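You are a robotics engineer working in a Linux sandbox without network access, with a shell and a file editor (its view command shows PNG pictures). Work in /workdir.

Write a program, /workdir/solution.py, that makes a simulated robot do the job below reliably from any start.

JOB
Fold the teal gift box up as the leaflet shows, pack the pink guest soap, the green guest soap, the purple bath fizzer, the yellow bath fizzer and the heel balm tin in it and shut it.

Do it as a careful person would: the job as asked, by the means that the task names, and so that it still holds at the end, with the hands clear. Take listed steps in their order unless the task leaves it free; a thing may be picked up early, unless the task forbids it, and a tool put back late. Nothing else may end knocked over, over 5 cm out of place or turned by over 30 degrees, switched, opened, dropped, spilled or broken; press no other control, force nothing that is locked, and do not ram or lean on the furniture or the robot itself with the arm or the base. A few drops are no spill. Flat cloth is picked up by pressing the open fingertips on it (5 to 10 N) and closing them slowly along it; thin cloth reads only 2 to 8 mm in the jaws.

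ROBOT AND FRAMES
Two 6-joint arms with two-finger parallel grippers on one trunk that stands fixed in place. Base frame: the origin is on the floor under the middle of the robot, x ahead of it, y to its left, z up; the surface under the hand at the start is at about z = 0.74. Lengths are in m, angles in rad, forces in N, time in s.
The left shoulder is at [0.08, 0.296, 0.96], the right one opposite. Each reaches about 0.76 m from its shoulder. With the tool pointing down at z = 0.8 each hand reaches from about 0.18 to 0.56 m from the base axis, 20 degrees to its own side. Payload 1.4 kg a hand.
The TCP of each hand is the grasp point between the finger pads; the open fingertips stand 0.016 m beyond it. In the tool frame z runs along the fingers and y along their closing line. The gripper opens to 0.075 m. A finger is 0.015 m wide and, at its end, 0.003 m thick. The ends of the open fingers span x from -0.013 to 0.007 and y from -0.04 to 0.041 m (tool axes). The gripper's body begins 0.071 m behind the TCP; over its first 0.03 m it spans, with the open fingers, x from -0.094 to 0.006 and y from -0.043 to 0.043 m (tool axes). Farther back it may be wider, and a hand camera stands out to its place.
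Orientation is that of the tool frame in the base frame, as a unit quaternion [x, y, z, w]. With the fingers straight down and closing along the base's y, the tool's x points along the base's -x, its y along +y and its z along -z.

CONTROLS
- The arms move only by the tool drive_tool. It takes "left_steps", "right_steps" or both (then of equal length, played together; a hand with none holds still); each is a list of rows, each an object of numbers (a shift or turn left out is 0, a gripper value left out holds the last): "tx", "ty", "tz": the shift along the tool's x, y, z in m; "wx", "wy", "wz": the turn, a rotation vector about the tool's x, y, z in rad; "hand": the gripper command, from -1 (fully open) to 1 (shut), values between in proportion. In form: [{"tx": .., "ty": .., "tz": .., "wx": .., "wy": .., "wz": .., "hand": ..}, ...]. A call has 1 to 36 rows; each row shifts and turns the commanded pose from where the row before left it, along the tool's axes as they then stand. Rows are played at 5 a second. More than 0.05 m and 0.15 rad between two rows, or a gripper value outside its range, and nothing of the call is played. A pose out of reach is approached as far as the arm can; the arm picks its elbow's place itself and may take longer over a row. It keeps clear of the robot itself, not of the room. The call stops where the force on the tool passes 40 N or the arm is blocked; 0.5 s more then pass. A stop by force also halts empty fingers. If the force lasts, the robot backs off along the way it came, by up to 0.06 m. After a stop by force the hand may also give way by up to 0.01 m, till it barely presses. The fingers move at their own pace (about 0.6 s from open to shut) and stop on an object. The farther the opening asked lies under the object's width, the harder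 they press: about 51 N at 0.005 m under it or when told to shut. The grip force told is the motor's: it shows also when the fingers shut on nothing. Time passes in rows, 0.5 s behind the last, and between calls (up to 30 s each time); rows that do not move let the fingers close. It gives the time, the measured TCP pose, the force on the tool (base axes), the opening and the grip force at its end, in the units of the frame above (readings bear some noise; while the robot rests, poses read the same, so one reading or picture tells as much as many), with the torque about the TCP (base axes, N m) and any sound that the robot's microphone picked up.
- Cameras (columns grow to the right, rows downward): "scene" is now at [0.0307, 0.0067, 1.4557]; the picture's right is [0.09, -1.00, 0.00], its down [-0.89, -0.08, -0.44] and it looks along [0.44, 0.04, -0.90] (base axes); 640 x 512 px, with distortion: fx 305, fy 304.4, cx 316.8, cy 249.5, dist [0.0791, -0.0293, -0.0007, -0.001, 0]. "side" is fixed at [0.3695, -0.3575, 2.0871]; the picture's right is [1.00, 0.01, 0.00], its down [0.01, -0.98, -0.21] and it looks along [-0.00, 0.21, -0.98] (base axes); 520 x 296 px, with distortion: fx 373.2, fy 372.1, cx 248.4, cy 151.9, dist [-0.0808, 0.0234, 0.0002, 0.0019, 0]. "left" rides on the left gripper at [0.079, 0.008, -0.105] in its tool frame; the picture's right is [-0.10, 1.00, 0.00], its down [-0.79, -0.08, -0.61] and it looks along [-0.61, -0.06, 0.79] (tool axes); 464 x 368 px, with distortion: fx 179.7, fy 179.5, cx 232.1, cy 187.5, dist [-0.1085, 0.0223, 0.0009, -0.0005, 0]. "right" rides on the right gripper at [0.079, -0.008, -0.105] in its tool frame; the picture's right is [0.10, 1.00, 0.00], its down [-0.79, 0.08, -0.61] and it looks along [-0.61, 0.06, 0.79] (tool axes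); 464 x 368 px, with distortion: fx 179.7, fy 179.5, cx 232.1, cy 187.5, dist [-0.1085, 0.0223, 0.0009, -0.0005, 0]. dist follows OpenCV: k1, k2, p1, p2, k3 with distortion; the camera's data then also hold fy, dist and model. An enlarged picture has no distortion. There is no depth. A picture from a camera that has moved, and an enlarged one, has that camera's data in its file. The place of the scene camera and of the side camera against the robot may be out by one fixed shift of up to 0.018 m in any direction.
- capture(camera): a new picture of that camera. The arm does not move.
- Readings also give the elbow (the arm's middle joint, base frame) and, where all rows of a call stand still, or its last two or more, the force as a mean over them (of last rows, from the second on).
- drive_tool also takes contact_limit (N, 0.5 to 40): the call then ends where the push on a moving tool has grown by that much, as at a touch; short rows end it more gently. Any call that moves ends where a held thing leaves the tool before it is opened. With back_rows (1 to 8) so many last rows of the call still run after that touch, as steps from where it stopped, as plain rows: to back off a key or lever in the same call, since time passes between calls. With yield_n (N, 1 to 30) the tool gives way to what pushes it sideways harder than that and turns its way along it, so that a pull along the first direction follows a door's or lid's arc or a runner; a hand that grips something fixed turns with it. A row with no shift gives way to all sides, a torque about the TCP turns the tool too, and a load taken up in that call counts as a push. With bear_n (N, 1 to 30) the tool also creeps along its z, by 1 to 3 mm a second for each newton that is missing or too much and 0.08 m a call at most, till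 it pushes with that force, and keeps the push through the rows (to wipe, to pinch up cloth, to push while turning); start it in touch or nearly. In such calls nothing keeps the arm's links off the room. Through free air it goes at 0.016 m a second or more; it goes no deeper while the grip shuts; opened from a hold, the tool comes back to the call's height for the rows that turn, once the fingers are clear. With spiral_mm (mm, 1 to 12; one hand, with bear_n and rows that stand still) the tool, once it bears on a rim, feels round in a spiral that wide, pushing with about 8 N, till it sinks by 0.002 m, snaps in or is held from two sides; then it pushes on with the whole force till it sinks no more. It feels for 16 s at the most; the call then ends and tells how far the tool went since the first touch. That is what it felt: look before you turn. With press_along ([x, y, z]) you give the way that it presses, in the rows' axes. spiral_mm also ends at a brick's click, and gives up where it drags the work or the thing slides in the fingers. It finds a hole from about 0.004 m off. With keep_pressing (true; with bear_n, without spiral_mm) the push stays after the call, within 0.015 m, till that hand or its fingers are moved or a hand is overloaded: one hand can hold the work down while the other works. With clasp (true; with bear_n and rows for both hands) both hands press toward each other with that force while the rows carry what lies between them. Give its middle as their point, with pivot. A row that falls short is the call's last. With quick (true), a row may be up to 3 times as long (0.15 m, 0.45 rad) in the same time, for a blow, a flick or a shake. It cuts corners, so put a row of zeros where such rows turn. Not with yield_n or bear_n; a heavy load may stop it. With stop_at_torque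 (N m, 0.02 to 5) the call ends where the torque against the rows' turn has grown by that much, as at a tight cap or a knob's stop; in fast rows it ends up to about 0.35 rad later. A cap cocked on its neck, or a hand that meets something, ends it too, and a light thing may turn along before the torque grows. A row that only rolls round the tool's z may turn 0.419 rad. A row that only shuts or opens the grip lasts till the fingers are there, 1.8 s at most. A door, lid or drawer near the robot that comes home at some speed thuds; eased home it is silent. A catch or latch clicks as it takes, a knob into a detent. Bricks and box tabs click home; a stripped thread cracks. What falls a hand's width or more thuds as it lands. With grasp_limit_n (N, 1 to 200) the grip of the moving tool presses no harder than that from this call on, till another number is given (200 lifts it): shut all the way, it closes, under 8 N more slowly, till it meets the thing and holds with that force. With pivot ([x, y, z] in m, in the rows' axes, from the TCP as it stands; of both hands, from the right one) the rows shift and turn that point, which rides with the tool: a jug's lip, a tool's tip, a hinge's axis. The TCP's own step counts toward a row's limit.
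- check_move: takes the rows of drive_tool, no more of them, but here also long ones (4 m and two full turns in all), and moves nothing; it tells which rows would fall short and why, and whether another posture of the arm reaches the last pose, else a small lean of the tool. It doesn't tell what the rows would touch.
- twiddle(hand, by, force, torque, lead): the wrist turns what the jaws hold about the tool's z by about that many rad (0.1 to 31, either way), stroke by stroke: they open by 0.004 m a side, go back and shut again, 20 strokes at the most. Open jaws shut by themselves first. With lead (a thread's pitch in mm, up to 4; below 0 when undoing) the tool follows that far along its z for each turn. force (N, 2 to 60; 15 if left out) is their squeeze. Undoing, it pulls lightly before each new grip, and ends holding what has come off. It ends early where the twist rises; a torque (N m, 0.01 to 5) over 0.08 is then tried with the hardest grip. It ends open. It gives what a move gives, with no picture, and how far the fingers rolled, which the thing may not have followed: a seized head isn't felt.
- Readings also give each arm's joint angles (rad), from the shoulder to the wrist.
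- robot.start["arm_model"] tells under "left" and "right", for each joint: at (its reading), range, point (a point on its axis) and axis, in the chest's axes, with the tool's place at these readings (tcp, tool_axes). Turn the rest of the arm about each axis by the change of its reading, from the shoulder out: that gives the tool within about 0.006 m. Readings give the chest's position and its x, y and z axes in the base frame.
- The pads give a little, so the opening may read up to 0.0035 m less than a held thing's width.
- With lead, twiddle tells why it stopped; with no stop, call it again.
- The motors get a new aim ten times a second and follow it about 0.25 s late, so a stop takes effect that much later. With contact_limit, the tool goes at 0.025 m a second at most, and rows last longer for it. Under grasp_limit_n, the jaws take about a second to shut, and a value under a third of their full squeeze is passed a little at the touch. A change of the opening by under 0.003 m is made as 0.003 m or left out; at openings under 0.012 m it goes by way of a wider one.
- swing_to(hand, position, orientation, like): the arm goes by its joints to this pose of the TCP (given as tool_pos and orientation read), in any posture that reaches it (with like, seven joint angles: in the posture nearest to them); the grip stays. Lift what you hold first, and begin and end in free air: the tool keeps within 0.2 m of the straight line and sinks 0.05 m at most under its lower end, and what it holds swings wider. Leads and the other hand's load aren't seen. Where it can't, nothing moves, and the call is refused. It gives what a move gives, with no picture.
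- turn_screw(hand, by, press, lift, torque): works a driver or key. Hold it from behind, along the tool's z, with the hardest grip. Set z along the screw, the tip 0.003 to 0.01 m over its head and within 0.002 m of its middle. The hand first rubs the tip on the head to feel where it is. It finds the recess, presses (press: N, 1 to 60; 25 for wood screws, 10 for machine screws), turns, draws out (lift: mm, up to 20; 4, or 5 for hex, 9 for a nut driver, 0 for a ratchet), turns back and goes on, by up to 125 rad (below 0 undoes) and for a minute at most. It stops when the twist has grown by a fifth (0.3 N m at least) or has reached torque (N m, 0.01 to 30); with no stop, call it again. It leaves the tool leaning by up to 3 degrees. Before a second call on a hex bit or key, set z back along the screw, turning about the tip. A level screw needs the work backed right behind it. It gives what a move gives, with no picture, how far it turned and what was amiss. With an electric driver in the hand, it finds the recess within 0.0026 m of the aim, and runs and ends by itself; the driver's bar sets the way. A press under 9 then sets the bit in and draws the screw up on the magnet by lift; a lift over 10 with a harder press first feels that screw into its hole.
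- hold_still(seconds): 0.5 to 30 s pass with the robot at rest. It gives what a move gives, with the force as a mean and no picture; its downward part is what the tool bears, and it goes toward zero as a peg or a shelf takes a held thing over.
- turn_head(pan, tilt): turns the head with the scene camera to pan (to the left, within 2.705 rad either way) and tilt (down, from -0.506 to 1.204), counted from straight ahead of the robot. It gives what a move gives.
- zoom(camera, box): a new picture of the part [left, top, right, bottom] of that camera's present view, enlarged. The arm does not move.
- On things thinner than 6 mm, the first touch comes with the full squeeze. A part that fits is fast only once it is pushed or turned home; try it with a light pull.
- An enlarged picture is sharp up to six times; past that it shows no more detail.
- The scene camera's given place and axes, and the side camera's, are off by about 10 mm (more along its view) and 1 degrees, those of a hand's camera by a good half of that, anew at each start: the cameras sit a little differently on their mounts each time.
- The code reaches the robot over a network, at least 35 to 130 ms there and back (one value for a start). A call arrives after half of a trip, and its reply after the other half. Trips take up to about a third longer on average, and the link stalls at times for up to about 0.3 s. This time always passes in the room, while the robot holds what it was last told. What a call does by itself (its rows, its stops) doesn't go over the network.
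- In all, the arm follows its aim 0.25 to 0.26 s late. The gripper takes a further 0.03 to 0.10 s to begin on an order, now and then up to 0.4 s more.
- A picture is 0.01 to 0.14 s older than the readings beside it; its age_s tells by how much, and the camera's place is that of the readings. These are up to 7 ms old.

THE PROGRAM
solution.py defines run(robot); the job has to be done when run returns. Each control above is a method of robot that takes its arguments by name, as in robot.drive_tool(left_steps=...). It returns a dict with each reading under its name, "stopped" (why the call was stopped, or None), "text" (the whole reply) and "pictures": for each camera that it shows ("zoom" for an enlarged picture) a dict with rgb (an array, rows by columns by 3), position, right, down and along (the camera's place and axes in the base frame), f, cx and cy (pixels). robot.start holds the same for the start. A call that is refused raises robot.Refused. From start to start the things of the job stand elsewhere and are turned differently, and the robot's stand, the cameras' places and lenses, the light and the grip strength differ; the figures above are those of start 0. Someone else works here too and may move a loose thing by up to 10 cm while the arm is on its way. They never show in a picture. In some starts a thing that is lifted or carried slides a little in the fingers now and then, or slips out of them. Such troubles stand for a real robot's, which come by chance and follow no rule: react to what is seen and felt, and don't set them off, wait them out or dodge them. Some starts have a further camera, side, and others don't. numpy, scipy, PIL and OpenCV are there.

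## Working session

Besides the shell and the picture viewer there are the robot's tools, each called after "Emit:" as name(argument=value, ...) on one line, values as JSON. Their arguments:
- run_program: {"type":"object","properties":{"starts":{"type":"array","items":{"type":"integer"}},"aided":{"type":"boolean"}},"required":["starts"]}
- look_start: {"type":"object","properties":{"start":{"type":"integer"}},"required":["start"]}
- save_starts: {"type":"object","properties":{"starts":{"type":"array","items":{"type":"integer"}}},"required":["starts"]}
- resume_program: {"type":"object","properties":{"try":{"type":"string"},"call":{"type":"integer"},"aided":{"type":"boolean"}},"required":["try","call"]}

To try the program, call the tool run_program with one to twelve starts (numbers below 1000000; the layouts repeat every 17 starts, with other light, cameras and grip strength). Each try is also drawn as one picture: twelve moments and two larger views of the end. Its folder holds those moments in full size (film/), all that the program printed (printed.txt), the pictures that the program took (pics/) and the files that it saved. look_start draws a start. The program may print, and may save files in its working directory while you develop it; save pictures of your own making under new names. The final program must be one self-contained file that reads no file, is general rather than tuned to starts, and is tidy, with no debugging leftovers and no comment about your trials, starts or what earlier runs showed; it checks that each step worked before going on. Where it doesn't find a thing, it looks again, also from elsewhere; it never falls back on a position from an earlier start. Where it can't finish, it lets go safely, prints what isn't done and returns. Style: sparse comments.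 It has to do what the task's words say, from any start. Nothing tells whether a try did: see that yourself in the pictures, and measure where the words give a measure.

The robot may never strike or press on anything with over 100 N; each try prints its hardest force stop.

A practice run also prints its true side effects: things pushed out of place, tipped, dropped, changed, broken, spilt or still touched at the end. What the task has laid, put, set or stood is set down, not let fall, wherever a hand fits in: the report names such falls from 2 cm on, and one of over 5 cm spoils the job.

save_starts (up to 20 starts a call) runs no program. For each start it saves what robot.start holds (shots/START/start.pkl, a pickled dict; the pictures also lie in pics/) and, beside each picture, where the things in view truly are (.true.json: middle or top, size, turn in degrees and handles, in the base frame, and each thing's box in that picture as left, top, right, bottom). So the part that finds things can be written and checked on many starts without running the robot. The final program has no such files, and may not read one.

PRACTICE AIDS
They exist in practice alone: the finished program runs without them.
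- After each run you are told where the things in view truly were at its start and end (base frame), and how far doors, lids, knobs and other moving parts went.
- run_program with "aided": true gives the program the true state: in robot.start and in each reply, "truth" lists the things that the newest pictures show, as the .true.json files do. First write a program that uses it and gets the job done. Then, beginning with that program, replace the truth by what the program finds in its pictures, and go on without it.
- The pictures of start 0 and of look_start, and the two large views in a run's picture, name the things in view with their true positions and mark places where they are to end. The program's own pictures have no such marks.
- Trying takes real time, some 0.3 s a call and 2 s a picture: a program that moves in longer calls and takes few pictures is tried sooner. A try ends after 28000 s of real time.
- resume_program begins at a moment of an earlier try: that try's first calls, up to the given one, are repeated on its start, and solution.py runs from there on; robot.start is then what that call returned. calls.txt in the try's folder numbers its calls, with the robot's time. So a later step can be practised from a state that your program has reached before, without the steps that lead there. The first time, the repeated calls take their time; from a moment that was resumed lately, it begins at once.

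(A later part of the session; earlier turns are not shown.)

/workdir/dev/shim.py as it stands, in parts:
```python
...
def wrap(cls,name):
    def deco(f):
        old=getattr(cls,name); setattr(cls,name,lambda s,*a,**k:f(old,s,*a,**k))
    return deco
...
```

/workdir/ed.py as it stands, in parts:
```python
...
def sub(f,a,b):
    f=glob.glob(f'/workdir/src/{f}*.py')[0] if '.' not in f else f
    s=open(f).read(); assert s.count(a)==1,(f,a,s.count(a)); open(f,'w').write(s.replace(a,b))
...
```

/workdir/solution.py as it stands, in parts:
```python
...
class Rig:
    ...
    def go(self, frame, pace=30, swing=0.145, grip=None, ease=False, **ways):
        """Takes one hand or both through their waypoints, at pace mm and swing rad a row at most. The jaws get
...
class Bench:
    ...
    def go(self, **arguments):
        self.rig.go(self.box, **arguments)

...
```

```bash
cd /workdir && sed -n 741,1085p solution.py
```

```text
class At(NamedTuple):
    """A waypoint: the point between the fingertips, the hand's turn, the opening (None keeps it), the force to
    push with, and how far along the closing line that force acts."""
    point: np.ndarray
    turn: np.ndarray
    jaws: float = None
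    push: np.ndarray = (0, 0, 0)
    finger: float = 0

    def shifted(self, by):
        return self._replace(point=np.add(self.point, by))

    def backed(self, distance):
        return self.shifted(-distance * self.turn[:, 2])


PARKED = {'left': At((300, 350, 200), tool(), 30), 'right': At((300, -580, 190), tool(camera=135), 30)}


class Rig:
    """The robot: both arms, driven through waypoints, and its cameras."""

    def __init__(self, robot):
        self.robot, self.reply = robot, robot.start
        self.arms = {hand: Arm(hand, robot.start) for hand in HANDS}
        self.goals = {hand: At(arm.tip, arm.pose[1], 1000 * arm.width) for hand, arm in self.arms.items()}
        self.adrift = set()
        self.clicks = 0
        self.scene, self.scene_shift = None, np.zeros(6)
        self.balance = {camera: np.ones(3) for camera in HANDS + ('scene',)}

    def call(self, control, **arguments):
        reply = getattr(self.robot, control)(**arguments)
        self.clicks += str(reply.get('heard')).count('click')
        if 'left_tool_pos' in reply:
            self.reply = reply
            for arm in self.arms.values():
                arm.update(reply)
        return reply

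    def wait(self, seconds):
        self.call('hold_still', seconds=seconds)

    def opening(self, hand):
        return 1000 * self.arms[hand].width

    def overview(self):
        self.scene = View(self.call('capture', camera='scene')['pictures']['scene'], self.balance['scene'])
        self.scene.shift(self.scene_shift)
        return self.scene

    def zoom(self, points, margin):
        """An enlarged scene picture of these points and so many mm round them."""
        self.scene.shift(self.scene_shift)
        uv = self.scene.project(np.vstack([points + np.r_[corner, 0] for corner in oblong(margin / 500)]))[0]
        size = np.array(self.scene.rgb.shape[1::-1])
        half = min((np.ptp(uv, axis=0) / size).max(), 1) * size / 2
        middle = np.clip((uv.min(0) + uv.max(0)) / 2, half, size - half)
        reply = self.call('zoom', camera='scene', box=[int(v) for v in np.r_[middle - half, middle + half]])
        view = View(reply['pictures']['zoom'], self.balance['scene'])
        view.shift(self.scene_shift)
        return view

    def hand_view(self, hand):
        self.wait(0.5)
        view = View(self.call('capture', camera=hand)['pictures'][hand], self.balance[hand])
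        self.arms[hand].place_camera(view)
        return view

    def balance_on_box(self, camera, view):
        """Takes a camera's colour cast out, going by the box's teal."""
        teal = view.rgb[is_teal(view.rgb)]
        if len(teal) > 2000:
            teal = np.median(teal, axis=0)
            self.balance[camera] = self.balance[camera] * (0.47, 1, 1) * teal[1] / teal

    def plan(self, hand, frame, way, pace, swing, ease):
        """The commanded pose and opening for each row."""
        arm, rows, q = self.arms[hand], [], self.arms[hand].q
        for at in way:
            old = self.goals[hand]
            new = self.goals[hand] = At(frame.world(at.point), frame.R @ at.turn,
                                        old.jaws if at.jaws is None else at.jaws, frame.R @ at.push, at.finger)
            spin = rotvec(old.turn.T @ new.turn)
            changes = 1000 * (new.point - old.point) / pace, spin / swing, (new.push - old.push) / 3
            n = max(1, int(np.ceil(np.linalg.norm(changes, axis=1).max() - 1e-6)))
            for t in np.arange(1, n + 1) / n:
                point, _, jaws, push, finger = (np.add(a, t * np.subtract(b, a)) for a, b in zip(old, new))
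                aim, q = arm.aim_tip(point, old.turn @ turn(t * spin), q, push, finger)
                rows.append((aim, jaws if ease and at.jaws is not None else at.jaws))
        return rows

    def go(self, frame, pace=30, swing=0.145, grip=None, ease=False, **ways):
        """Takes one hand or both through their waypoints, at pace mm and swing rad a row at most. The jaws get
        their new opening at once, or bit by bit with ease, and press with grip newtons at most."""
        plans = {hand: self.plan(hand, frame, way, pace, swing, ease) for hand, way in ways.items()}
        options = {} if grip is None else {'grasp_limit_n': grip}
        n, k, slips = max(map(len, plans.values())), 0, 0
        while k < n:
            rows, reached = {hand + '_steps': [] for hand in plans}, []
            while k < n and len(reached) < 36:
                targets = {hand: plan[min(k, len(plan) - 1)] for hand, plan in plans.items()}
                steps = {hand: self.arms[hand].step_to(aim) for hand, (aim, _) in targets.items()}
                excess = max(1, *(np.linalg.norm(step.reshape(2, 3).T / (0.048, 0.148), axis=0).max()
                                  for step in steps.values()))
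                for hand, (_, jaws) in targets.items():
                    rows[hand + '_steps'].append(self.arms[hand].row(steps[hand] / excess, jaws))
                k += int(excess == 1)
                reached.append(k)
            reply = self.call('drive_tool', **rows, **options)
            trouble = reply['stopped'] or ('hand out of reach' in reply['text'] and 'a pose is out of reach')
            if trouble:
                # A stop resets the command of both hands to about where they are.
                for hand, arm in self.arms.items():
                    plans.setdefault(hand, [(arm.aim, None)])
                    arm.aim = arm.read
                self.adrift = set(HANDS)
                row, slips = re.search(r'row (\d+)', reply['text']), slips + 1
                near_enough = re.search(r'(at its end|this posture).*short by 0\.0[01]', reply['text'])
                if not (near_enough or 'left the tool' in trouble) or not row or slips > 12:
                    for hand, arm in self.arms.items():
                        self.goals[hand] = At(arm.tip, arm.pose[1], self.goals[hand].jaws)
                    raise Snag(trouble)
                k = min(reached[min(int(row[1]), len(reached)) - 1], n - 1)

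    def settle(self, hand):
        """Brings a hand in free air onto its goal, against the friction in its joints."""
        arm = self.arms[hand]
        aim = arm.aim
        if hand in self.adrift:
            with suppress(self.robot.Refused):
                self.call('swing_to', hand=hand, position=aim[0].tolist(),
                          orientation=Rot.from_matrix(aim[1]).as_quat().tolist(),
                          like=list(self.reply[hand + '_joint angles']))
                self.adrift.discard(hand)
        q = arm.inverse(*aim, arm.q)[0]
        for _ in range(2):
            if np.linalg.norm(arm.tip - self.goals[hand].point) < 0.0015:
                return
            lag = np.clip(q - arm.inverse(*arm.read, arm.q)[0], -0.025, 0.025)
            poses = [arm.forward(q + lag)[:2]] * 4 + [aim]
            self.call('drive_tool', **{hand + '_steps': [arm.row(arm.step_to(pose)) for pose in poses]})

    def servo(self, frame, hand, way, most=14, extra=(0, 0, 0), **options):
        """Like go, but what the hand falls short at one waypoint is made up for by pushing harder at the next."""
        arm = self.arms[hand]
        for at in way:
            push = np.add(at.push, extra)
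            push = push * min(1, most / max(np.linalg.norm(push), 1e-9))
            self.go(frame, **{hand: [at._replace(push=push)]}, **options)
            (p, R), goal, finger = arm.pose, self.goals[hand], at.finger / 1000 * EY
            short = goal.point + goal.turn @ finger - p - R @ (TIP + finger)
            extra = push - at.push + 0.8 * frame.R.T @ np.linalg.solve(arm.compliance(TIP + finger), short)
        return extra

    def travel(self, frame, hand, at, height=90):
        """Up to a height that clears the work, across with the wrist turning through its middle, and down."""
        old = self.goals[hand]
        start, R = frame.local(old.point), frame.R.T @ old.turn
        above = [point + max(height - point[2], 0) * EZ for point in (start, np.array(at.point, float))]
        way = [At(above[0], R), At(above[1], at.turn, at.jaws), at]
        if np.linalg.norm(rotvec(R.T @ at.turn)) > 2:
            way.insert(1, At((above[0] + above[1]) / 2, frame.R.T @ tool(0, 10), at.jaws))
        self.go(frame, grip=200, **{hand: way})

    def parked(self, hand):
        return np.linalg.norm(self.goals[hand].point - ROOM.world(PARKED[hand].point)) < 0.03

    def park(self, *hands, height=120):
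        for hand in hands:
            if not self.parked(hand):
                self.travel(ROOM, hand, PARKED[hand], height)

    def let_go(self, *hands):
        """Stops pushing, opens the jaws a little and draws the fingers straight back."""
        for hand in hands:
            arm = self.arms[hand]
            here = At(ROOM.local(arm.tip), arm.pose[1], min(self.opening(hand) + 16, 75))
            rise = np.clip(170 - here.point[2], 0, 40) * EZ
            way = [here] * 4 + [here.backed(10).shifted(rise / 2), here.backed(25).shifted(rise)]
            if not self.parked(hand):
                with suppress(Snag):
                    self.go(ROOM, pace=12, grip=200, **{hand: way})


SIGHTS = {'right': [((370, -250, 130), tool(0, 0, 200)), ((310, -370, 70), tool(0, 25, 250)),
                    ((440, -370, 70), tool(0, 0, 110)), ((420, -180, 70), tool(90, 20, 200)),
                    ((310, -170, 60), tool(0, 30, 270)), ((460, -200, 60), tool(0, 0, 270)),
                    ((380, -70, 70), tool(90, 30, 270)), ((400, -170, 70), tool(180, 10, 150))],
          'left': [((385, -70, 100), tool(-45, 20, 135)), ((310, -50, 70), tool(0, 25, 90)),
                   ((440, -60, 70), tool(-90, 30, 180)), ((370, -140, 70), tool(-60, 35, 200)),
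                   ((395, 20, 70), tool(0, 0, 150)), ((345, -115, 70), tool(-50, 30, 60))]}


class Bench:
    """What is known of the table, and the looking that keeps it up to date."""

    def __init__(self, rig):
        self.rig = rig
        self.box, self.angles, self.loose = None, dict.fromkeys(PANELS, 0.0), {}
        self.tray, self.table, self.spots = None, None, {}
        self.origin = np.zeros(2)
        self.holding = set()

    def find_box(self):
        """Finds the flat blank and, by its known shape, corrects the scene camera's place and colours."""
        rig = self.rig
        rig.park(*HANDS)
        for pan, tilt in ((-0.2, 1.05), (-0.5, 0.95), (0.2, 0.95)):
            rig.call('turn_head', pan=pan, tilt=tilt)
            self.box = spot_box(rig.overview(), self.angles)
            if self.box:
                rig.balance_on_box('scene', rig.scene)
                view = rig.zoom(self.corners(), 50)
                self.fit(view)
                if fit_camera(view, self.box) is not None:
                    rig.scene_shift = view.moved
                    return
        raise Stuck('the flat teal box is not in sight')

    def calibrate(self, hand):
        """Learns where the hand truly is from what its camera sees of its own fingers and of the flat blank."""
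        rig, arm = self.rig, self.rig.arms[hand]
        for shift in ((0, 0, 0), (30, 0, 10), (-20, 20, 20)):
            box, misses, closeups, tips = self.box, [], [], None
            arm.forget()
            for i, (point, R) in enumerate(SIGHTS[hand]):
                rig.travel(ROOM, hand, At(point, R, 75 if i < 3 else 0).shifted(shift), 60)
                view = rig.hand_view(hand)
                rig.balance_on_box(hand, view)
                spread = fit_camera(view, box)
                if spread is not None:
                    spread += np.diag(np.repeat([0.0007, 0.003], 3)) ** 2
                    misses.append(np.linalg.norm(arm.learn(arm.camera_basis(view), view.moved, spread)[:3]))
                if i < 3:
                    closeups.append(View(rig.call('zoom', camera=hand, box=[140, 115, 324, 235])['pictures']['zoom']))
                if i == 2 and (tips := fingertips(closeups)) is not None:
                    arm.learn_seat(closeups[-1], tips)
            offset = 1000 * arm.offset(arm.q)[0][:2]
            rig.park(hand)
            self.look()
            if tips is not None and len(misses) >= 4 and max(misses) < 0.009 and self.box.apart(box) < 3:
                self.origin += offset / len(HANDS)
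                return
        raise Stuck(f'the {hand} hand cannot get its bearings on the box')

    def before_robot(self, x, y, yaw):
        """A frame at this place as the arms reckon it."""
        return Frame(*self.origin + (x, y), yaw)

    def corners(self):
        placed = fold(self.angles)
        return self.box.world(np.vstack([corners @ placed[name][0].T + placed[name][1] for name, corners, *_ in FACES]))

    def clearance(self):
        return self.box.local(self.corners())[:, 2].max() + 35

    def compare(self, view):
        return BoxFit(view, self.box, self.angles, self.loose, self.table.decoys(view) if self.table else 0)

    def fit(self, view, creases=(), doubt=np.inf):
        fit = self.compare(view)
        fit.refine(16, 3)
        fit.refine(8, 3)
        if len(creases) > 1:
            fit.scan(creases[:2], 15)
        for blur in (4, 2):
            for name in creases:
                fit.scan([name], 3)
            fit.refine(blur)
        worst = max([4 * fit.doubt['x'], 4 * fit.doubt['y']] + [fit.doubt[name] for name in creases[:1]])
        if fit.misfit() > 0.02 or worst > doubt:
            return False
        self.box, self.angles = fit.state()
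        return True

    def look(self, *ranges):
        """Finds the box anew, searching each crease named in ranges between two angles. Where that fails, the
        hands that hold nothing get out of the way for a wider look."""
        rig, creases = self.rig, [name for name, *_ in ranges]
        self.loose.update({name: bounds for name, *bounds in ranges})
        if self.fit(rig.zoom(self.corners(), 35), creases, 3):
            return
        rig.park(*(hand for hand in HANDS if hand not in self.holding), height=self.clearance())
        if self.fit(rig.zoom(self.corners(), 60), creases):
            return
        for self.box in (self.box, spot_box(rig.overview(), self.angles) or self.box):
            if self.fit(rig.zoom(self.corners(), 100), creases + [name for name in self.loose if name not in creases]):
                return
        raise Stuck('the box cannot be made out')

    def find_treats(self):
        box, tray = self.box.at[:2], self.tray.at[:2]
        near, reach = (box + tray) / 2, np.linalg.norm(box - tray) / 2 + 100
        view = self.rig.zoom(ROOM.world([np.r_[near, 0]]), reach)
        self.spots = {treat: spot for treat in TREATS if self.credible(spot := find_treat(view, treat, near, reach))}

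    def credible(self, spot):
        return spot and (spot.plain or self.table.bare(spot))

    def search(self, treat):
        """Looks for a treat all over the table, then down into the box and round it with the left hand."""
        rig = self.rig
        for near in np.array([(x, y) for y in (80, -180, 340, -440) for x in (330, 580)]):
            spot = find_treat(rig.zoom(ROOM.world([np.r_[near, 0]]), 170), treat, near, 140)
            if spot and self.table.bare(spot):
                return spot
        for near in (self.box.at[:2] + (0, 40), np.array([400, 60]), np.array([400, 220])):
            rig.travel(ROOM, 'left', At(np.r_[near, 130], tool(-30, 20, 150), 75), 130)
            spot = find_treat(rig.hand_view('left'), treat, near, 130)
            rig.park('left')
            if self.credible(spot):
                return spot
        raise Stuck(f'the {treat.name} is not in sight')

    def find_tray(self, near):
        self.rig.park('left', height=95)
        for shift in ((0, 0), (0, -100), (0, 100), (100, 0), (-100, 0)):
            self.tray = find_tray(self.rig.zoom(ROOM.world([np.r_[near + shift, 0]]), 240), near + shift)
            if self.tray:
                return
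        raise Stuck('the tray is not in sight')

    def go(self, **arguments):
        self.rig.go(self.box, **arguments)

    def tip(self, hand):
        return self.box.local(self.rig.arms[hand].tip)

    def approach(self, hand, at, gap=60, height=None):
        """Brings a hand along its fingers to a waypoint in free air, after a glance that the box is still there."""
        rig, hover = self.rig, at.backed(gap)
        rig.park(*set(HANDS) - self.holding - {hand}, height=max(self.clearance(), 95) if hand == 'left' else 95)
        rig.travel(self.box, hand, hover, height or self.clearance())
        if self.compare(rig.zoom(self.corners(), 35)).misfit() > 0.02:
            self.look()
            rig.travel(self.box, hand, hover, height or self.clearance())
        if gap:
            self.go(**{hand: [at.backed(15), at]})
        rig.settle(hand)

    def release(self):
        self.rig.let_go(*sorted(HANDS, key=lambda hand: hand in self.holding))
        self.holding = set()
```

```bash
cd /workdir && cat build.sh; ls src; ls -d runs/130* tries/130* */130_* 2>/dev/null; sed -n 1816,1861p solution.py
```

```text
#!/bin/bash
# build.sh final | build.sh [RESUME|-] [LAST] [mainfile]
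cd /workdir
if [ "$1" = final ]; then cat src/*.py > solution.py; else
R=None; [ -n "$1" ] && [ "$1" != - ] && R="'$1'"
(cat src/*.py dev/shim.py; echo "RESUME=$R; LAST=${2:-None}; MAIN=None"; [ -n "$3" ] && cat $3) > solution.py; fi
python -m py_compile solution.py
10_geometry.py
20_arm.py
30_view.py
40_box.py
50_things.py
60_rig.py
70_bench.py
75_crease.py
80_folder.py
85_packer.py
90_run.py
runs/130_start1074
runs/130_start1074
runs/130_start1084
runs/130_start1084
class Job(Folder, Packer):
    def get_ready(self):
        self.find_box()
        self.origin = np.zeros(2)
        for hand in HANDS:
            self.calibrate(hand)
        self.survey()

    def steps(self):
        return [('find the box and the tray', self.get_ready),
                ('make room for folding', self.make_room),
                ('fold the sides up', self.fold_sides),
                ('fold the ears in', self.fold_ears),
                ('raise the front wall', self.raise_front),
                ('roll the inner wall over and lock its tabs', self.lock_front),
                ("fold the lid's wings and flap up", self.fold_lid),
                ('raise the back wall', self.raise_back),
                ('pack the treats', self.pack),
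                ('shut the lid', self.shut_lid),
                ('put the tray back', self.put_tray_back)]

    def work_through(self, step):
        """A step that snags between its own attempts is taken up again from where things stand."""
        for _ in range(2):
            try:
                return step()
            except Snag:
                self.set_down()
        step()


def run(robot):
    job = Job(Rig(robot))
    steps = job.steps()
    try:
        while steps:
            job.work_through(steps[0][1])
            steps.pop(0)
        print('The box is folded, packed and shut.')
    except (Snag, Stuck, robot.Refused) as trouble:
        print(f'Stopped: {trouble}. Not done: ' + '; '.join(name for name, _ in steps) + '.')
        job.set_down()
    try:
        job.rig.park(*HANDS)
    except Snag as trouble:
        print(f'The hands are not parked: {trouble}.')
```

```bash
cd /workdir && cat dev/shim.py | head -120; cat ed.py; ls runs/130_start1084 | head -30; tail -25 runs/130_start1084/printed.txt | cut -c1-220
```

```text
import pickle, io, sys, time, traceback
np.set_printoptions(suppress=True,linewidth=200,precision=1)
TN={'front wall':'front','right side':'near side','left side':'far side','right front ear':'near front ear','left front ear':'far front ear','right back ear':'near back ear','left back ear':'far back ear','wall top':'top','inner wall':'inner','back wall':'back','lid':'lid','lid flap':'flap','right lid wing':'near wing','left lid wing':'far wing'}
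sh=lambda n:''.join(w[0] for w in n.split()) if ' ' in n else n
D=dict(n=0,truth={},told={},tie=None); LOG=[]; JOB=[]; TR=[]
I=lambda v:','.join(f'{e:.0f}' for e in np.array(v)+0.0)
def tr(*a):
    TR.append(' '.join(map(str,a)))
def tbox():
    b=D['truth'].get('')
    return b and Frame(b['centre'][0]*1000,b['centre'][1]*1000,b['yaw']%360-180)
def where():
    f=sys._getframe(1); out=[]
    while f:
        if isinstance(f.f_locals.get('self'),Bench) and not f.f_code.co_name.startswith(('_','<','go')): out.append(f.f_code.co_name)
        f=f.f_back
    return out[0] if out else ''
def wrap(cls,name):
    def deco(f):
        old=getattr(cls,name); setattr(cls,name,lambda s,*a,**k:f(old,s,*a,**k))
    return deco
@wrap(Rig,'call')
def _(old,s,control,**kw):
    r=old(s,control,**kw); D['n']+=1
    T={t['name'].replace('teal gift box','').strip():t for t in r.get('truth') or []}; D['truth'].update(T); D['fresh']=set(T)
    j=JOB[0]
    LOG.append(dict(n=D['n'],name=control,kw=kw,r={k:v for k,v in r.items() if k!='pictures' or control in('zoom','capture')},fix=s.scene_shift,bal=s.balance,box=j.box and (*j.box.at[:2],j.box.yaw),ang=dict(j.angles),loose=set(j.loose),pose={h:a.pose for h,a in s.arms.items()},err={h:a.error for h,a in s.arms.items()}))
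    new={sh(TN[k]):t['now'] for k,t in sorted(T.items()) if k in TN and abs(t['now']-D['told'].get(sh(TN[k]),0))>1.5}; D['told'].update(new)
    txt=' '.join(f'{k}={v:.0f}' for k,v in new.items())
    if '' in T:
        b=tbox(); t=f"[{I([*b.at[:2],b.yaw])} t{T['']['tilt']}]"
        if t!=D.get('tb'): D['tb']=t; txt=t+' '+txt
    ex=' | '.join(l for l in r['text'].split('\n') if not l.startswith(('t:','left_','right_','chest','head pan','left joints allow','right joints allow','stops so far')))[:170] if control in('drive_tool','hold_still') else ''
    F=j.box or ROOM
    hs=' '.join(f"{h[0]} {I(F.local(a.tip))} e={I(F.R.T@(a.tip-s.goals[h].point)*1000)} F={I(F.R.T@a.force)} w={a.width*1000:.1f}/{s.reply[h+'_grasp_force']:.0f}" for h,a in s.arms.items() if h+'_steps' in kw or kw.get('hand')==h)
    tr(f"#{D['n']} {where()} {'' if control=='drive_tool' else control}",hs,txt,ex)
    return r
@wrap(Rig,'plan')
def _(old,s,hand,frame,way,*a):
    rows=old(s,hand,frame,way,*a)
    if CHECK: CHECK(s,hand,rows)
    return rows
CHECK=None
@wrap(BoxFit,'misfit')
def _(old,s):
    m=old(s)
    if not s.doubt: TR[-1]+=f' glance={m:.3f}'; return m
    G,A=s.state(); T={TN[k]:t['now'] for k,t in D['truth'].items() if k in TN}; b=tbox(); e=''
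    if b and '' in D['fresh']:
        if D['tie'] is None: D['tie']=(G.at,b.at,b.yaw-G.yaw)
        g0,b0,dy=D['tie']; e='err'+str(np.r_[(about(EZ,dy)@(G.at-g0)+b0-b.at)[:2],G.yaw+dy-b.yaw])
    tr(f"   fit {I([*G.at[:2],G.yaw])} moved{s.x[:3]} {e} mis={m:.3f} d={max(s.doubt['x'],s.doubt['y']):.1f}",' '.join(f"{sh(k)}{A[k]:.0f}"+(f"/{T[k]:.0f}" if k in T and abs(T[k]-A[k])>2.5 else '')+('?' if s.doubt[k]>3 else '') for k in s.loose))
    return m
@wrap(Arm,'learn')
def _(old,s,A,y,cov):
    k=np.repeat([1000,57.3],3) if len(y)==6 else 1; pre=y-A@s.error; r=old(s,A,y,cov); tr('   learn',pre*k,r*k); return r
class P(pickle.Pickler):
    def persistent_id(s,o):
        if isinstance(o,type) and globals().get(o.__name__) is o and o.__module__==Rig.__module__: return o.__name__
        if o is JOB[0].rig.robot: return 'ROBOT'
class U(pickle.Unpickler):
    def persistent_load(s,n): return globals()[n]
def mark(name):
    j=JOB[0]; j.rig.wait(0.5); P(open(f'mark_{D["n"]}.pkl','wb')).dump((j,D,name)); tr('MARK',name,D['n'],'t',j.rig.reply['t'])
    print(f"{name}@{D['n']}",end=' ')
def run(robot):
    global ROBOT
    ROBOT=robot; first=0
    if RESUME:
        j,d,first=min((U(open(f'/workdir/runs/{r}.pkl','rb')).load() for r in RESUME.split(',')),key=lambda m:abs(m[0].rig.reply['t']-robot.start['t'])); D.update(d)
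    else: j=Job(Rig(robot))
    JOB.append(j)
    try:
        if MAIN: MAIN(j)
        else:
            for k,(name,step) in list(enumerate(j.steps()))[first:LAST]:
                step(); mark(k+1)
    except (Snag,Stuck) as e:
        print('GAVE UP',D['n'],repr(e)); tr('GAVE UP',repr(e))
    except Exception as e: print('CRASH',D['n'],repr(e)); tr(traceback.format_exc()[-1500:])
    finally:
        pickle.dump(LOG,open('log.pkl','wb')); open('trace.txt','w').write('\n'.join(TR)+'\n')
import glob
def sub(f,a,b):
    f=glob.glob(f'/workdir/src/{f}*.py')[0] if '.' not in f else f
    s=open(f).read(); assert s.count(a)==1,(f,a,s.count(a)); open(f,'w').write(s.replace(a,b))
def between(f,a,z,b):
    f=glob.glob(f'/workdir/src/{f}*.py')[0] if '.' not in f else f
    s=open(f).read(); assert s.count(a)==1,(f,a,s.count(a)); i=s.index(a); j=s.index(z,i+1) if z else len(s); open(f,'w').write(s[:i]+b+s[j:])
calls.txt
film
film.png
log.pkl
mark_167.pkl
mark_61.pkl
mark_62.pkl
pics
printed.txt
solution.py
trace.txt
1@61 2@62 3@167 
```

```bash
cd /workdir && sed -n 60,100p runs/130_start1084/calls.txt | cut -c1-200; diff -r src src_128 && echo src same
```

```text
60 81.0 s capture
61 82.0 s hold_still
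62 83.1 s hold_still
63 88.5 s drive_tool
64 88.6 s zoom
65 89.8 s drive_tool
66 91.5 s drive_tool
67 93.1 s drive_tool
68 96.1 s drive_tool
69 97.8 s drive_tool
70 102.3 s drive_tool
71 106.1 s drive_tool
72 106.2 s zoom
73 107.9 s drive_tool
74 108.0 s zoom
75 109.2 s drive_tool
76 110.8 s drive_tool
77 112.3 s drive_tool
78 114.4 s drive_tool
79 116.9 s drive_tool
80 122.0 s drive_tool
81 125.3 s drive_tool
82 125.4 s zoom
83 127.2 s drive_tool
84 127.3 s zoom
85 128.3 s drive_tool
86 129.9 s drive_tool
87 131.1 s drive_tool
88 134.9 s drive_tool
89 137.3 s drive_tool
90 139.1 s drive_tool
91 141.7 s drive_tool
92 141.7 s zoom
93 144.6 s drive_tool
94 144.7 s zoom
95 145.7 s drive_tool
96 146.5 s swing_to
97 148.1 s drive_tool
98 152.5 s drive_tool
99 157.9 s drive_tool
100 157.9 s zoom
src same
```

```bash
cd /workdir && sed -n '/^#83 /,/^#112 /p' runs/130_start1084/trace.txt | cut -c1-260; echo; sed -n '/^#80 /,/^#104 /p' runs/130_start1074/trace.txt | cut -c1-260
```

```text
#83 approach  r 131,-20,86 e=0,-0,3 F=-3,1,0 w=28.9/0  
#84 approach zoom    glance=0.000
#85 approach  r 129,-19,48 e=1,1,4 F=-4,-1,1 w=28.9/0  
#86 approach  r 127,-21,45 e=-1,-1,1 F=-3,1,-1 w=28.9/0  
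#87 bend_over  r 124,-20,26 e=0,-0,2 F=-2,1,0 w=28.9/0  
#88 bend_over  r 99,-21,45 e=1,-1,7 F=3,1,3 w=2.3/22 [311,-199,23 t0] fs=77 
#89 bend_over  r 71,-21,40 e=-2,-1,7 F=-6,1,19 w=2.3/22 [312,-199,23 t0] fs=120 
#90 bend_over  r 74,-23,43 e=19,-3,28 F=-12,1,39 w=2.7/15 [313,-201,24 t0] fs=125 stopped in row 7 (right hand): the force on the tool passed its limit at 42 N (the readings are from after the stop); the commanded pose is now the measured one
#91 release  r 45,-22,86 e=-14,0,-17 F=1,1,-2 w=18.3/0 [274,-218,25 t0] fs=68 
#92 look zoom   
   fit 293,-218,26 moved[-42.5  -4.6   2.1] err[ 0.  -0.7 -0.2] mis=0.000 d=0.3 fs67
#93 approach  r 86,-18,76 e=-14,2,-15 F=-1,0,-1 w=43.3/0  
#94 approach zoom    glance=0.000
#95 approach  r 90,-18,51 e=-7,2,-10 F=1,0,3 w=43.7/0 fs=60 
#96 approach swing_to r 95,-20,59 e=-2,0,-3 F=1,0,0 w=43.3/0  
#97 approach  r 97,-20,61 e=0,-0,0 F=-0,0,0 w=43.3/0  
#98 slide  r 89,-21,28 e=-5,-1,2 F=-1,-0,1 w=2.3/28 [270,-221,25 t0] fs=84 
#99 slide  r 97,-20,85 e=-3,-0,-7 F=-0,-0,-1 w=44.1/0 [405,-195,0 t0] fs=68 
#100 look zoom   
   fit 424,-193,1 moved[-1.1  0.8  0.8] err[ 0.7 -0.6 -0.1] mis=0.000 d=0.3 fs68
#101 approach  r -124,-39,75 e=-0,1,1 F=0,0,1 w=56.9/0  
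#102 approach zoom    glance=0.000
#103 approach  r -119,-40,15 e=1,0,1 F=-1,1,1 w=56.9/0  
#104 lift  r -120,-39,4 e=-1,1,2 F=2,0,26 w=56.6/0  
#105 lift  r -120,-39,4 e=-2,1,2 F=-8,-0,24 w=46.4/16 [403,-195,0 t0]  
#106 lift  r -111,-39,26 e=-1,1,2 F=-6,-0,22 w=46.0/16 [404,-195,0 t0] ns=50 
#107 lift  r -122,-39,72 e=-2,1,-2 F=-1,1,-2 w=57.3/0 [404,-196,0 t0] ns=17 
#108 look zoom   
   fit 422,-194,1 moved[-1.6 -0.7 -0.1] err[ 0.1 -0.3 -0.2] mis=0.000 d=0.3 fs69? ns18
#109 approach  r -117,-38,78 e=-0,2,2 F=3,1,0 w=67.1/0  
#110 approach zoom    glance=0.000
#111 approach  r -116,-39,17 e=1,1,1 F=-1,0,1 w=67.1/0  
#112 wedge  r -117,-39,5 e=0,1,1 F=-0,-0,6 w=63.2/0  

#80 wedge  r 114,-17,72 e=1,3,-2 F=-1,-0,-1 w=63.8/0 [296,-211,-3 t0] fs=40 
#81 look zoom   
   fit 302,-231,-3 moved[-1.4 -0.4  0.1] err[0.1 0.2 0.3] mis=0.000 d=0.3 fs30/40
#82 approach  r 133,-18,84 e=2,2,1 F=-1,-0,-1 w=28.9/0  
#83 approach zoom    glance=0.000
#84 approach  r 131,-19,47 e=3,1,3 F=-0,-0,2 w=28.9/0  
#85 approach  r 128,-19,43 e=1,1,-0 F=-0,0,0 w=28.9/0  
#86 bend_over  r 125,-20,25 e=1,0,1 F=-2,0,-0 w=28.9/0  
#87 bend_over  r 98,-20,44 e=0,0,6 F=1,0,3 w=2.3/24 [296,-212,-3 t0] fs=79 
#88 bend_over  r 68,-20,36 e=-2,-0,5 F=-7,1,16 w=2.3/23 fs=126 
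#89 bend_over  r 58,-23,25 e=4,-3,12 F=-9,0,33 w=4.2/24 fbe=-6 ffe=-6 fs=140 
#90 bend_over hold_still  [296,-213,-3 t0] fbe=-18 ffe=-17 fs=144 
#91 bend_over  r 79,-22,85 e=-0,-2,-2 F=0,0,-3 w=30.2/0 [300,-214,-3 t0] fbe=-5 ffe=-5 fs=83 
#92 look zoom   
   fit 305,-234,-2 moved[ 3.6 -2.9  0.4] err[-0.4  0.1  0.7] mis=0.000 d=0.4 fs81
#93 approach  r 99,-20,91 e=-1,-0,0 F=-1,0,-0 w=30.2/0  
#94 approach zoom    glance=0.000
#95 approach  r 98,-20,65 e=1,0,4 F=-0,-0,0 w=30.2/0  
#96 approach  r 95,-20,59 e=-1,-0,-2 F=1,1,-1 w=30.2/0  
#97 approach  r 98,-19,61 e=1,1,-0 F=1,1,-0 w=30.2/0  
#98 slide  r 93,-21,28 e=-0,-1,1 F=-0,0,1 w=2.5/24 [300,-214,-2 t0]  
#99 slide  r 97,-18,87 e=-3,2,-5 F=-0,1,-1 w=30.4/0 [398,-197,0 t0]  
#100 look zoom   
   fit 404,-217,-0 moved[-3.5  2.8 -0.3] err[-0.3  0.5 -0.1] mis=0.000 d=0.3 fs82
#101 approach  r -122,-38,75 e=2,2,1 F=-0,-1,1 w=57.4/0  
#102 approach zoom    glance=0.000
#103 approach  r -120,-39,15 e=0,1,1 F=-1,0,1 w=57.4/0  
#104 lift  r -118,-37,4 e=1,3,2 F=2,1,23 w=57.2/0  
```

```bash
cd /workdir && python - <<'E'
from ed import sub
sub('75','''            self.go(right=way + way[-1:] * 2)
            way_back''','''            # After a force stop the hand still unwinds: drawn straight out, it would hook the panel and drag the box.
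            with suppress(Snag):
                self.go(right=way + way[-1:] * 2)
            way_back''')
E
diff -r src src_128; ./build.sh 130_start1084/mark_62 3 && tail -1 solution.py
```

```text
diff -r src/75_crease.py src_128/75_crease.py
123,125c123
<             # After a force stop the hand still unwinds: drawn straight out, it would hook the panel and drag the box.
<             with suppress(Snag):
<                 self.go(right=way + way[-1:] * 2)
---
>             self.go(right=way + way[-1:] * 2)
RESUME='130_start1084/mark_62'; LAST=3; MAIN=None
```

Emit:
resume_program(try="130_start1084", call=62, aided=true)

```text
start 1084: the program ran to its end; ended at 239 s after 78 calls; force stops 0; side effects: none; picture: runs/131_start1084/film.png
truly, at the start (base frame, m): teal gift box middle [0.317, -0.194, 0.741], turned -158.0 degrees; pink guest soap middle [0.26, 0.17, 0.753], turned -87.0 degrees; teal gift box inside top [0.318, -0.195, 0.743], turned -158.0 degrees; green guest soap middle [0.342, 0.088, 0.753], turned -87.0 degrees; purple bath fizzer middle [0.26, 0.088, 0.753], turned -90.0 degrees; yellow bath fizzer middle [0.342, 0.17, 0.753], turned -90.0 degrees; heel balm tin middle [0.422, 0.13, 0.753], turned -90.0 degrees; teal gift box wall top middle [0.265, -0.068, 0.741], turned to -0.0 degrees (shut 90.0, open 0.0); teal gift box front wall middle [0.276, -0.095, 0.741], turned to -0.0 degrees (shut 90.0, open 0.0); teal gift box inner wall middle [0.255, -0.042, 0.741], turned to -0.0 degrees (shut 90.0, open 0.0); teal gift box right front ear middle [0.168, -0.139, 0.741], turned to -0.0 degrees (shut 90.0, open 0.0); teal gift box left front ear middle [0.385, -0.05, 0.741], turned to -0.0 degrees (shut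 90.0, open 0.0); soap tray middle [0.34, 0.13, 0.745], turned -90.0 degrees; teal gift box right side middle [0.209, -0.238, 0.741], turned to 0.0 degrees (shut 90.0, open 0.0); teal gift box left side middle [0.426, -0.149, 0.741], turned to 0.0 degrees (shut 90.0, open 0.0); teal gift box back wall middle [0.358, -0.293, 0.741], turned to -0.0 degrees (shut 90.0, open 0.0)
truly, at the end (base frame, m): teal gift box middle [0.389, -0.195, 0.742], turned 174.0 degrees; pink guest soap middle [0.26, 0.17, 0.753], turned -87.0 degrees; teal gift box inside top [0.389, -0.197, 0.743], turned 174.0 degrees; green guest soap middle [0.342, 0.088, 0.753], turned -87.0 degrees; purple bath fizzer middle [0.26, 0.088, 0.753], turned -90.0 degrees; yellow bath fizzer middle [0.342, 0.17, 0.753], turned -90.0 degrees; heel balm tin middle [0.422, 0.13, 0.753], turned -90.0 degrees; teal gift box left side middle [0.483, -0.205, 0.767], turned to 84.1 degrees (shut 90.0, open 0.0); teal gift box left back ear middle [0.474, -0.312, 0.767], turned to -6.1 degrees (shut 90.0, open 0.0); teal gift box left front ear middle [0.497, -0.099, 0.767], turned to -6.0 degrees (shut 90.0, open 0.0); gift box leaflet middle [0.651, -0.231, 0.873], turned -78.0 degrees; teal gift box back wall middle [0.377, -0.302, 0.742], turned to -0.0 degrees (shut 90.0, open 0.0); teal gift box front wall middle [0.401, -0.088, 0.742], turned to 0.1 degrees (shut 90.0, open 0.0); teal gift box right side middle [0.295, -0.185, 0.767], turned to 84.2 degrees (shut 90.0, open 0.0); teal gift box wall top middle [0.404, -0.06, 0.742], turned to 0.0 degrees (shut 90.0, open 0.0); teal gift box left lid wing middle [0.472, -0.418, 0.742], turned to 0.0 degrees (shut 90.0, open 0.0)
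truly, parts that move: teal gift box wall top turns from 90 (shut) to 0 (open) degrees: -0 at the start, -0 to -0 on the way, 0 at the end; teal gift box front wall turns from 90 (shut) to 0 (open) degrees: -0 at the start, -0 to 0.1 on the way, 0.1 at the end; teal gift box inner wall turns from 90 (shut) to 0 (open) degrees: -0 at the start, -0 to -0 on the way, 0 at the end; teal gift box right front ear turns from 90 (shut) to 0 (open) degrees: -0 at the start, -20.9 to -0 on the way, -7.2 at the end; teal gift box left front ear turns from 90 (shut) to 0 (open) degrees: -0 at the start, -19.2 to -0 on the way, -6 at the end; teal gift box right side turns from 90 (shut) to 0 (open) degrees: 0 at the start, 0 to 145.8 on the way, 84.2 at the end; teal gift box left side turns from 90 (shut) to 0 (open) degrees: 0 at the start, 0 to 145.5 on the way, 84.1 at the end; teal gift box back wall turns from 90 (shut) to 0 (open) degrees: -0 at the start, -0 to -0 on the way, -0 at the end
3@140
```

```bash
cd /workdir && sed -n '/^#86 /,/^#96 /p' runs/131_start1084/trace.txt | cut -c1-200
cat > dev/hardpry.py <<'E'
@wrap(Rig,'go')
def _(old,s,frame,**k):
    way=k.get('right')
    if way and len(way)==6 and abs(np.linalg.norm(way[-1].push)-21)<1e-6:
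        k['right']=[a._replace(push=np.array(a.push)*1.45) for a in way]
    return old(s,frame,**k)
E
./build.sh 130_start1084/mark_62,130_start1074/mark_62 3 dev/hardpry.py; ls runs/130_start1074/mark*; ./build.sh 130_start1084/mark_62 3 dev/hardpry.py
```

```text
#86 approach  r 127,-20,44 e=-1,0,-0 F=5,-0,-2 w=28.5/0  
#87 bend_over  r 123,-20,27 e=-1,-0,3 F=-1,0,1 w=28.5/0  
#88 bend_over  r 96,-21,45 e=-2,-1,8 F=1,1,3 w=2.3/22 [305,-202,24 t0] fs=77 
#89 bend_over  r 74,-22,40 e=1,-2,7 F=-3,-0,14 w=2.3/22 [313,-200,23 t0] fs=122 
#90 bend_over  r 59,-22,26 e=4,-2,11 F=-8,2,31 w=4.3/26 [314,-200,23 t0] fbe=-6 ffe=-6 fs=140 
#91 bend_over hold_still  fbe=-20 ffe=-19 fs=146 
#92 bend_over  r 79,-21,87 e=-0,-1,-0 F=4,0,-1 w=30.4/0 [314,-200,24 t0] fbe=-6 ffe=-6 fs=84 
#93 look zoom   
   fit 332,-199,24 moved[ 3.7 -3.1  0.6] err[-0.4 -0.3 -0.4] mis=0.000 d=0.3 fs80/84
#94 approach  r 98,-22,94 e=-1,-2,3 F=-3,-0,-0 w=30.4/0  
#95 approach zoom    glance=0.000
#96 approach  r 98,-21,65 e=2,-1,4 F=-0,-0,1 w=30.4/0  
runs/130_start1074/mark_150.pkl
runs/130_start1074/mark_61.pkl
runs/130_start1074/mark_62.pkl
```

Emit:
resume_program(try="130_start1084", call=62, aided=true)

```text
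start 1084: the program ran to its end; ended at 347 s after 133 calls; force stops 1, the hardest at 40 N; side effects: none; picture: runs/132_start1084/film.png
truly, at the start (base frame, m): teal gift box middle [0.317, -0.194, 0.741], turned -158.0 degrees; pink guest soap middle [0.26, 0.17, 0.753], turned -87.0 degrees; teal gift box inside top [0.318, -0.195, 0.743], turned -158.0 degrees; green guest soap middle [0.342, 0.088, 0.753], turned -87.0 degrees; purple bath fizzer middle [0.26, 0.088, 0.753], turned -90.0 degrees; yellow bath fizzer middle [0.342, 0.17, 0.753], turned -90.0 degrees; heel balm tin middle [0.422, 0.13, 0.753], turned -90.0 degrees; teal gift box wall top middle [0.265, -0.068, 0.741], turned to -0.0 degrees (shut 90.0, open 0.0); teal gift box front wall middle [0.276, -0.095, 0.741], turned to -0.0 degrees (shut 90.0, open 0.0); teal gift box inner wall middle [0.255, -0.042, 0.741], turned to -0.0 degrees (shut 90.0, open 0.0); teal gift box right front ear middle [0.168, -0.139, 0.741], turned to -0.0 degrees (shut 90.0, open 0.0); teal gift box left front ear middle [0.385, -0.05, 0.741], turned to -0.0 degrees (shut 90.0, open 0.0); soap tray middle [0.34, 0.13, 0.745], turned -90.0 degrees; teal gift box right side middle [0.209, -0.238, 0.741], turned to 0.0 degrees (shut 90.0, open 0.0); teal gift box left side middle [0.426, -0.149, 0.741], turned to 0.0 degrees (shut 90.0, open 0.0); teal gift box back wall middle [0.358, -0.293, 0.741], turned to -0.0 degrees (shut 90.0, open 0.0)
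truly, at the end (base frame, m): teal gift box middle [0.392, -0.201, 0.742], turned 175.0 degrees; pink guest soap middle [0.26, 0.17, 0.753], turned -87.0 degrees; teal gift box inside top [0.391, -0.203, 0.743], turned 175.0 degrees; green guest soap middle [0.342, 0.088, 0.753], turned -87.0 degrees; purple bath fizzer middle [0.26, 0.088, 0.753], turned -90.0 degrees; yellow bath fizzer middle [0.342, 0.17, 0.753], turned -90.0 degrees; heel balm tin middle [0.422, 0.13, 0.753], turned -90.0 degrees; teal gift box left side middle [0.484, -0.209, 0.767], turned to 87.9 degrees (shut 90.0, open 0.0); teal gift box left back ear middle [0.482, -0.315, 0.767], turned to -15.1 degrees (shut 90.0, open 0.0); teal gift box left front ear middle [0.496, -0.102, 0.767], turned to -6.9 degrees (shut 90.0, open 0.0); gift box leaflet middle [0.652, -0.231, 0.873], turned -78.0 degrees; teal gift box back wall middle [0.382, -0.308, 0.741], turned to -0.0 degrees (shut 90.0, open 0.0); teal gift box front wall middle [0.401, -0.094, 0.742], turned to 0.5 degrees (shut 90.0, open 0.0); teal gift box wall top middle [0.403, -0.065, 0.742], turned to 0.0 degrees (shut 90.0, open 0.0); teal gift box right side middle [0.295, -0.193, 0.767], turned to 77.2 degrees (shut 90.0, open 0.0); teal gift box left lid wing middle [0.48, -0.422, 0.742], turned to 0.1 degrees (shut 90.0, open 0.0)
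truly, parts that move: teal gift box wall top turns from 90 (shut) to 0 (open) degrees: -0 at the start, -0 to 0.1 on the way, 0 at the end; teal gift box front wall turns from 90 (shut) to 0 (open) degrees: -0 at the start, -0 to 1 on the way, 0.5 at the end; teal gift box inner wall turns from 90 (shut) to 0 (open) degrees: -0 at the start, -0 to -0 on the way, 0 at the end; teal gift box right front ear turns from 90 (shut) to 0 (open) degrees: -0 at the start, -1.2 to 0.3 on the way, -0.8 at the end; teal gift box left front ear turns from 90 (shut) to 0 (open) degrees: -0 at the start, -31 to -0 on the way, -6.9 at the end; teal gift box right side turns from 90 (shut) to 0 (open) degrees: 0 at the start, 0 to 131.7 on the way, 77.2 at the end; teal gift box left side turns from 90 (shut) to 0 (open) degrees: 0 at the start, 0 to 149.6 on the way, 87.9 at the end; teal gift box back wall turns from 90 (shut) to 0 (open) degrees: -0 at the start, -1.3 to 0.1 on the way, -0 at the end
3@195
```

```bash
cd /workdir && grep -E "bend_over|release|slide|fit " runs/132_start1084/trace.txt | cut -c1-190 | head -80
```

```text
   fit 333,-195,23 moved[-2.6 -1.1  0.3] err[-0.2  0.4  0.2] mis=0.000 d=0.3 fs13/17
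   fit 330,-196,23 moved[-2.9 -0.2  0.2] err[ 0.2  0.1 -0.6] mis=0.000 d=0.3 fs34/37
#87 bend_over  r 124,-20,26 e=0,-0,2 F=2,1,-0 w=29.3/0  
#88 bend_over  r 99,-21,45 e=1,-1,7 F=3,1,3 w=2.3/22 [312,-198,23 t0] fs=78 
#89 bend_over  r 70,-21,40 e=-3,-1,8 F=-8,3,21 w=2.3/21 fs=121 
#90 bend_over  r 57,-21,27 e=1,-1,11 F=-8,0,31 w=5.1/26 fbe=-9 ffe=-9 fs=142 right hand out of reach, approached as far as the arm can: row 9 (row 9: the arm would meet the robot's body; sho
#91 bend_over hold_still  fbe=-28 ffe=-28 fs=149 
#92 bend_over  r 43,-19,14 e=-36,1,-73 F=-3,1,30 w=6.6/25 fbe=-31 ffe=-31 right hand out of reach, approached as far as the arm can: row 2 (row 2: the arm would meet the robot's body; short 
#93 release  r -49,-21,23 e=-81,-2,-53 F=2,-0,2 w=23.0/1 [223,-233,20 t0] fbe=-29 ffe=-29 fs=146 
   fit 228,-235,15 moved[-109.6    4.5   -7.8] err[-13.9  -1.5  -5.4] mis=0.002 d=1.0 fs92/146
   fit 185,-293,8 moved[-172.2  -31.8  -14.8] err[ 0.1  0.1 -0.4] mis=0.015 d=0.5 fs88
#102 slide  r 93,-20,27 e=-1,-0,0 F=-1,-0,0 w=2.3/28 [166,-291,8 t0] fs=85 
#103 slide  r 98,-22,86 e=-1,-2,-5 F=-0,-1,-1 w=30.4/0 [408,-198,-1 t0] ffe=-13 
   fit 427,-196,0 moved[ 1.8 -1.5  0.1] err[ 0.6 -0.   0.2] mis=0.003 d=0.3 fs82/85
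   fit 425,-196,0 moved[-1.9 -0.6 -0. ] err[ 0.7 -0.6  0.2] mis=0.001 d=0.3 fs75/85? ns19
   fit 426,-197,0 moved[ 1.1 -0.4  0.1] err[-0.2 -1.   0.3] mis=0.001 d=0.3 fs76/85? ns35
#127 bend_over  r -125,-39,23 e=1,1,2 F=-0,0,0 w=29.3/0  
#128 bend_over  r -93,-42,42 e=6,-2,5 F=-2,1,2 w=2.3/22 [418,-200,-1 t0] ns=74 
#129 bend_over  r -57,-41,36 e=12,-1,6 F=2,-0,12 w=2.3/22 ns=127 
#130 bend_over  r -62,-45,48 e=-6,-5,33 F=-0,-1,36 w=2.7/20 [415,-204,-2 t1]  stopped in row 11 (right hand): the arm was blocked; the commanded pose is now the measured one
#131 bend_over hold_still  [420,-202,-1 t0] ns=129 
#132 bend_over  r -69,-39,65 e=10,1,-22 F=-0,0,-1 w=29.6/0 [419,-205,0 t0] ns=75 
   fit 439,-203,1 moved[12.4 -6.1  0.9] err[ 1.1 -0.2  0.2] mis=0.000 d=0.3 fs28/85? ns74
#137 release  r -100,-40,115 e=-1,-1,-4 F=-0,-0,-2 w=36.7/0 ns=70 
   fit 438,-203,1 moved[-0.1 -0.1 -0.1] err[ 1.  -0.3  0.1] mis=0.000 d=0.3 fs31/85? ns69
#144 bend_over  r -104,-39,37 e=2,1,2 F=0,-1,-0 w=21.5/0  
#145 bend_over  r -100,-40,38 e=-1,-0,1 F=-2,-0,0 w=2.3/23 [419,-204,0 t0] ns=78 
#146 bend_over  r -70,-39,32 e=-1,1,1 F=-3,-1,8 w=2.7/23 ns=128 
#147 bend_over  r -75,-43,39 e=-19,-3,24 F=-3,-1,34 w=2.7/20 [416,-206,0 t0] ns=132 stopped in row 11 (right hand): the arm was blocked; the commanded pose is now the measured one
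#148 bend_over hold_still  [417,-206,0 t0]  
#149 bend_over  r -73,-38,72 e=7,2,-15 F=-0,-0,-1 w=29.6/0 [425,-208,2 t0] ns=76 
   fit 444,-206,2 moved[ 6.  -3.5  1.5] err[ 1.  -0.8 -0.4] mis=0.000 d=0.3 fs26/85? ns76
#156 bend_over  r -102,-40,37 e=-1,0,-0 F=1,1,0 w=19.5/0  
#157 bend_over  r -101,-40,37 e=-2,0,0 F=-1,-0,0 w=2.3/22 [424,-208,2 t0] ns=78 
#158 bend_over  r -72,-38,30 e=-2,2,-0 F=-5,-1,10 w=2.3/22 [424,-207,2 t0] ns=128 
#159 bend_over  r -77,-42,41 e=-22,-2,26 F=-2,-2,34 w=2.7/20 [421,-210,1 t1] ns=131 stopped in row 11 (right hand): the arm was blocked; the commanded pose is now the measured one
#160 bend_over hold_still  [424,-208,2 t0]  
#161 bend_over  r -74,-36,70 e=6,4,-17 F=1,0,-1 w=29.6/0 [430,-210,4 t0] ns=78 
   fit 450,-208,4 moved[ 5.  -2.3  1.8] err[ 1.1 -0.9 -0.5] mis=0.000 d=0.3 fs25/85? ns78
#169 bend_over  r -99,-40,36 e=-0,0,-1 F=1,0,-1 w=18.7/0  
#170 bend_over  r -99,-40,37 e=-0,-0,-1 F=-1,-0,0 w=2.3/23 [431,-210,4 t0]  
#171 bend_over  r -73,-39,31 e=-2,1,0 F=-2,-1,8 w=2.3/23 [430,-209,4 t0] ns=126 
#172 bend_over  r -77,-42,42 e=-21,-2,27 F=1,-0,33 w=2.7/21 [428,-213,3 t1] ns=129 stopped in row 11 (right hand): the arm was blocked; the commanded pose is now the measured one
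#173 bend_over hold_still  [432,-211,4 t0]  
#174 bend_over  r -70,-40,68 e=9,-0,-19 F=1,0,-1 w=29.6/0 [436,-212,6 t0] ns=79 
   fit 455,-210,6 moved[ 5.7 -2.1  2.1] err[ 0.9 -0.7 -0.4] mis=0.000 d=0.3 fs22/85? ns78
#182 slide  r -93,-38,28 e=1,2,1 F=-1,-0,1 w=2.3/28 [438,-212,6 t0] ns=84 
#183 slide  r -99,-42,89 e=0,-2,-2 F=1,-0,-1 w=31.6/0 [396,-197,-7 t0] ns=79 
   fit 414,-196,-6 moved[ 9.  -0.6  0.6] err[-0.4 -0.9 -0.2] mis=0.000 d=0.3 fs22/85? ns78
   fit 411,-200,-4 moved[-2.9 -4.   2.3] err[ 0.3 -0.6  0.1] mis=0.005 d=0.3 fs87 ns76
```

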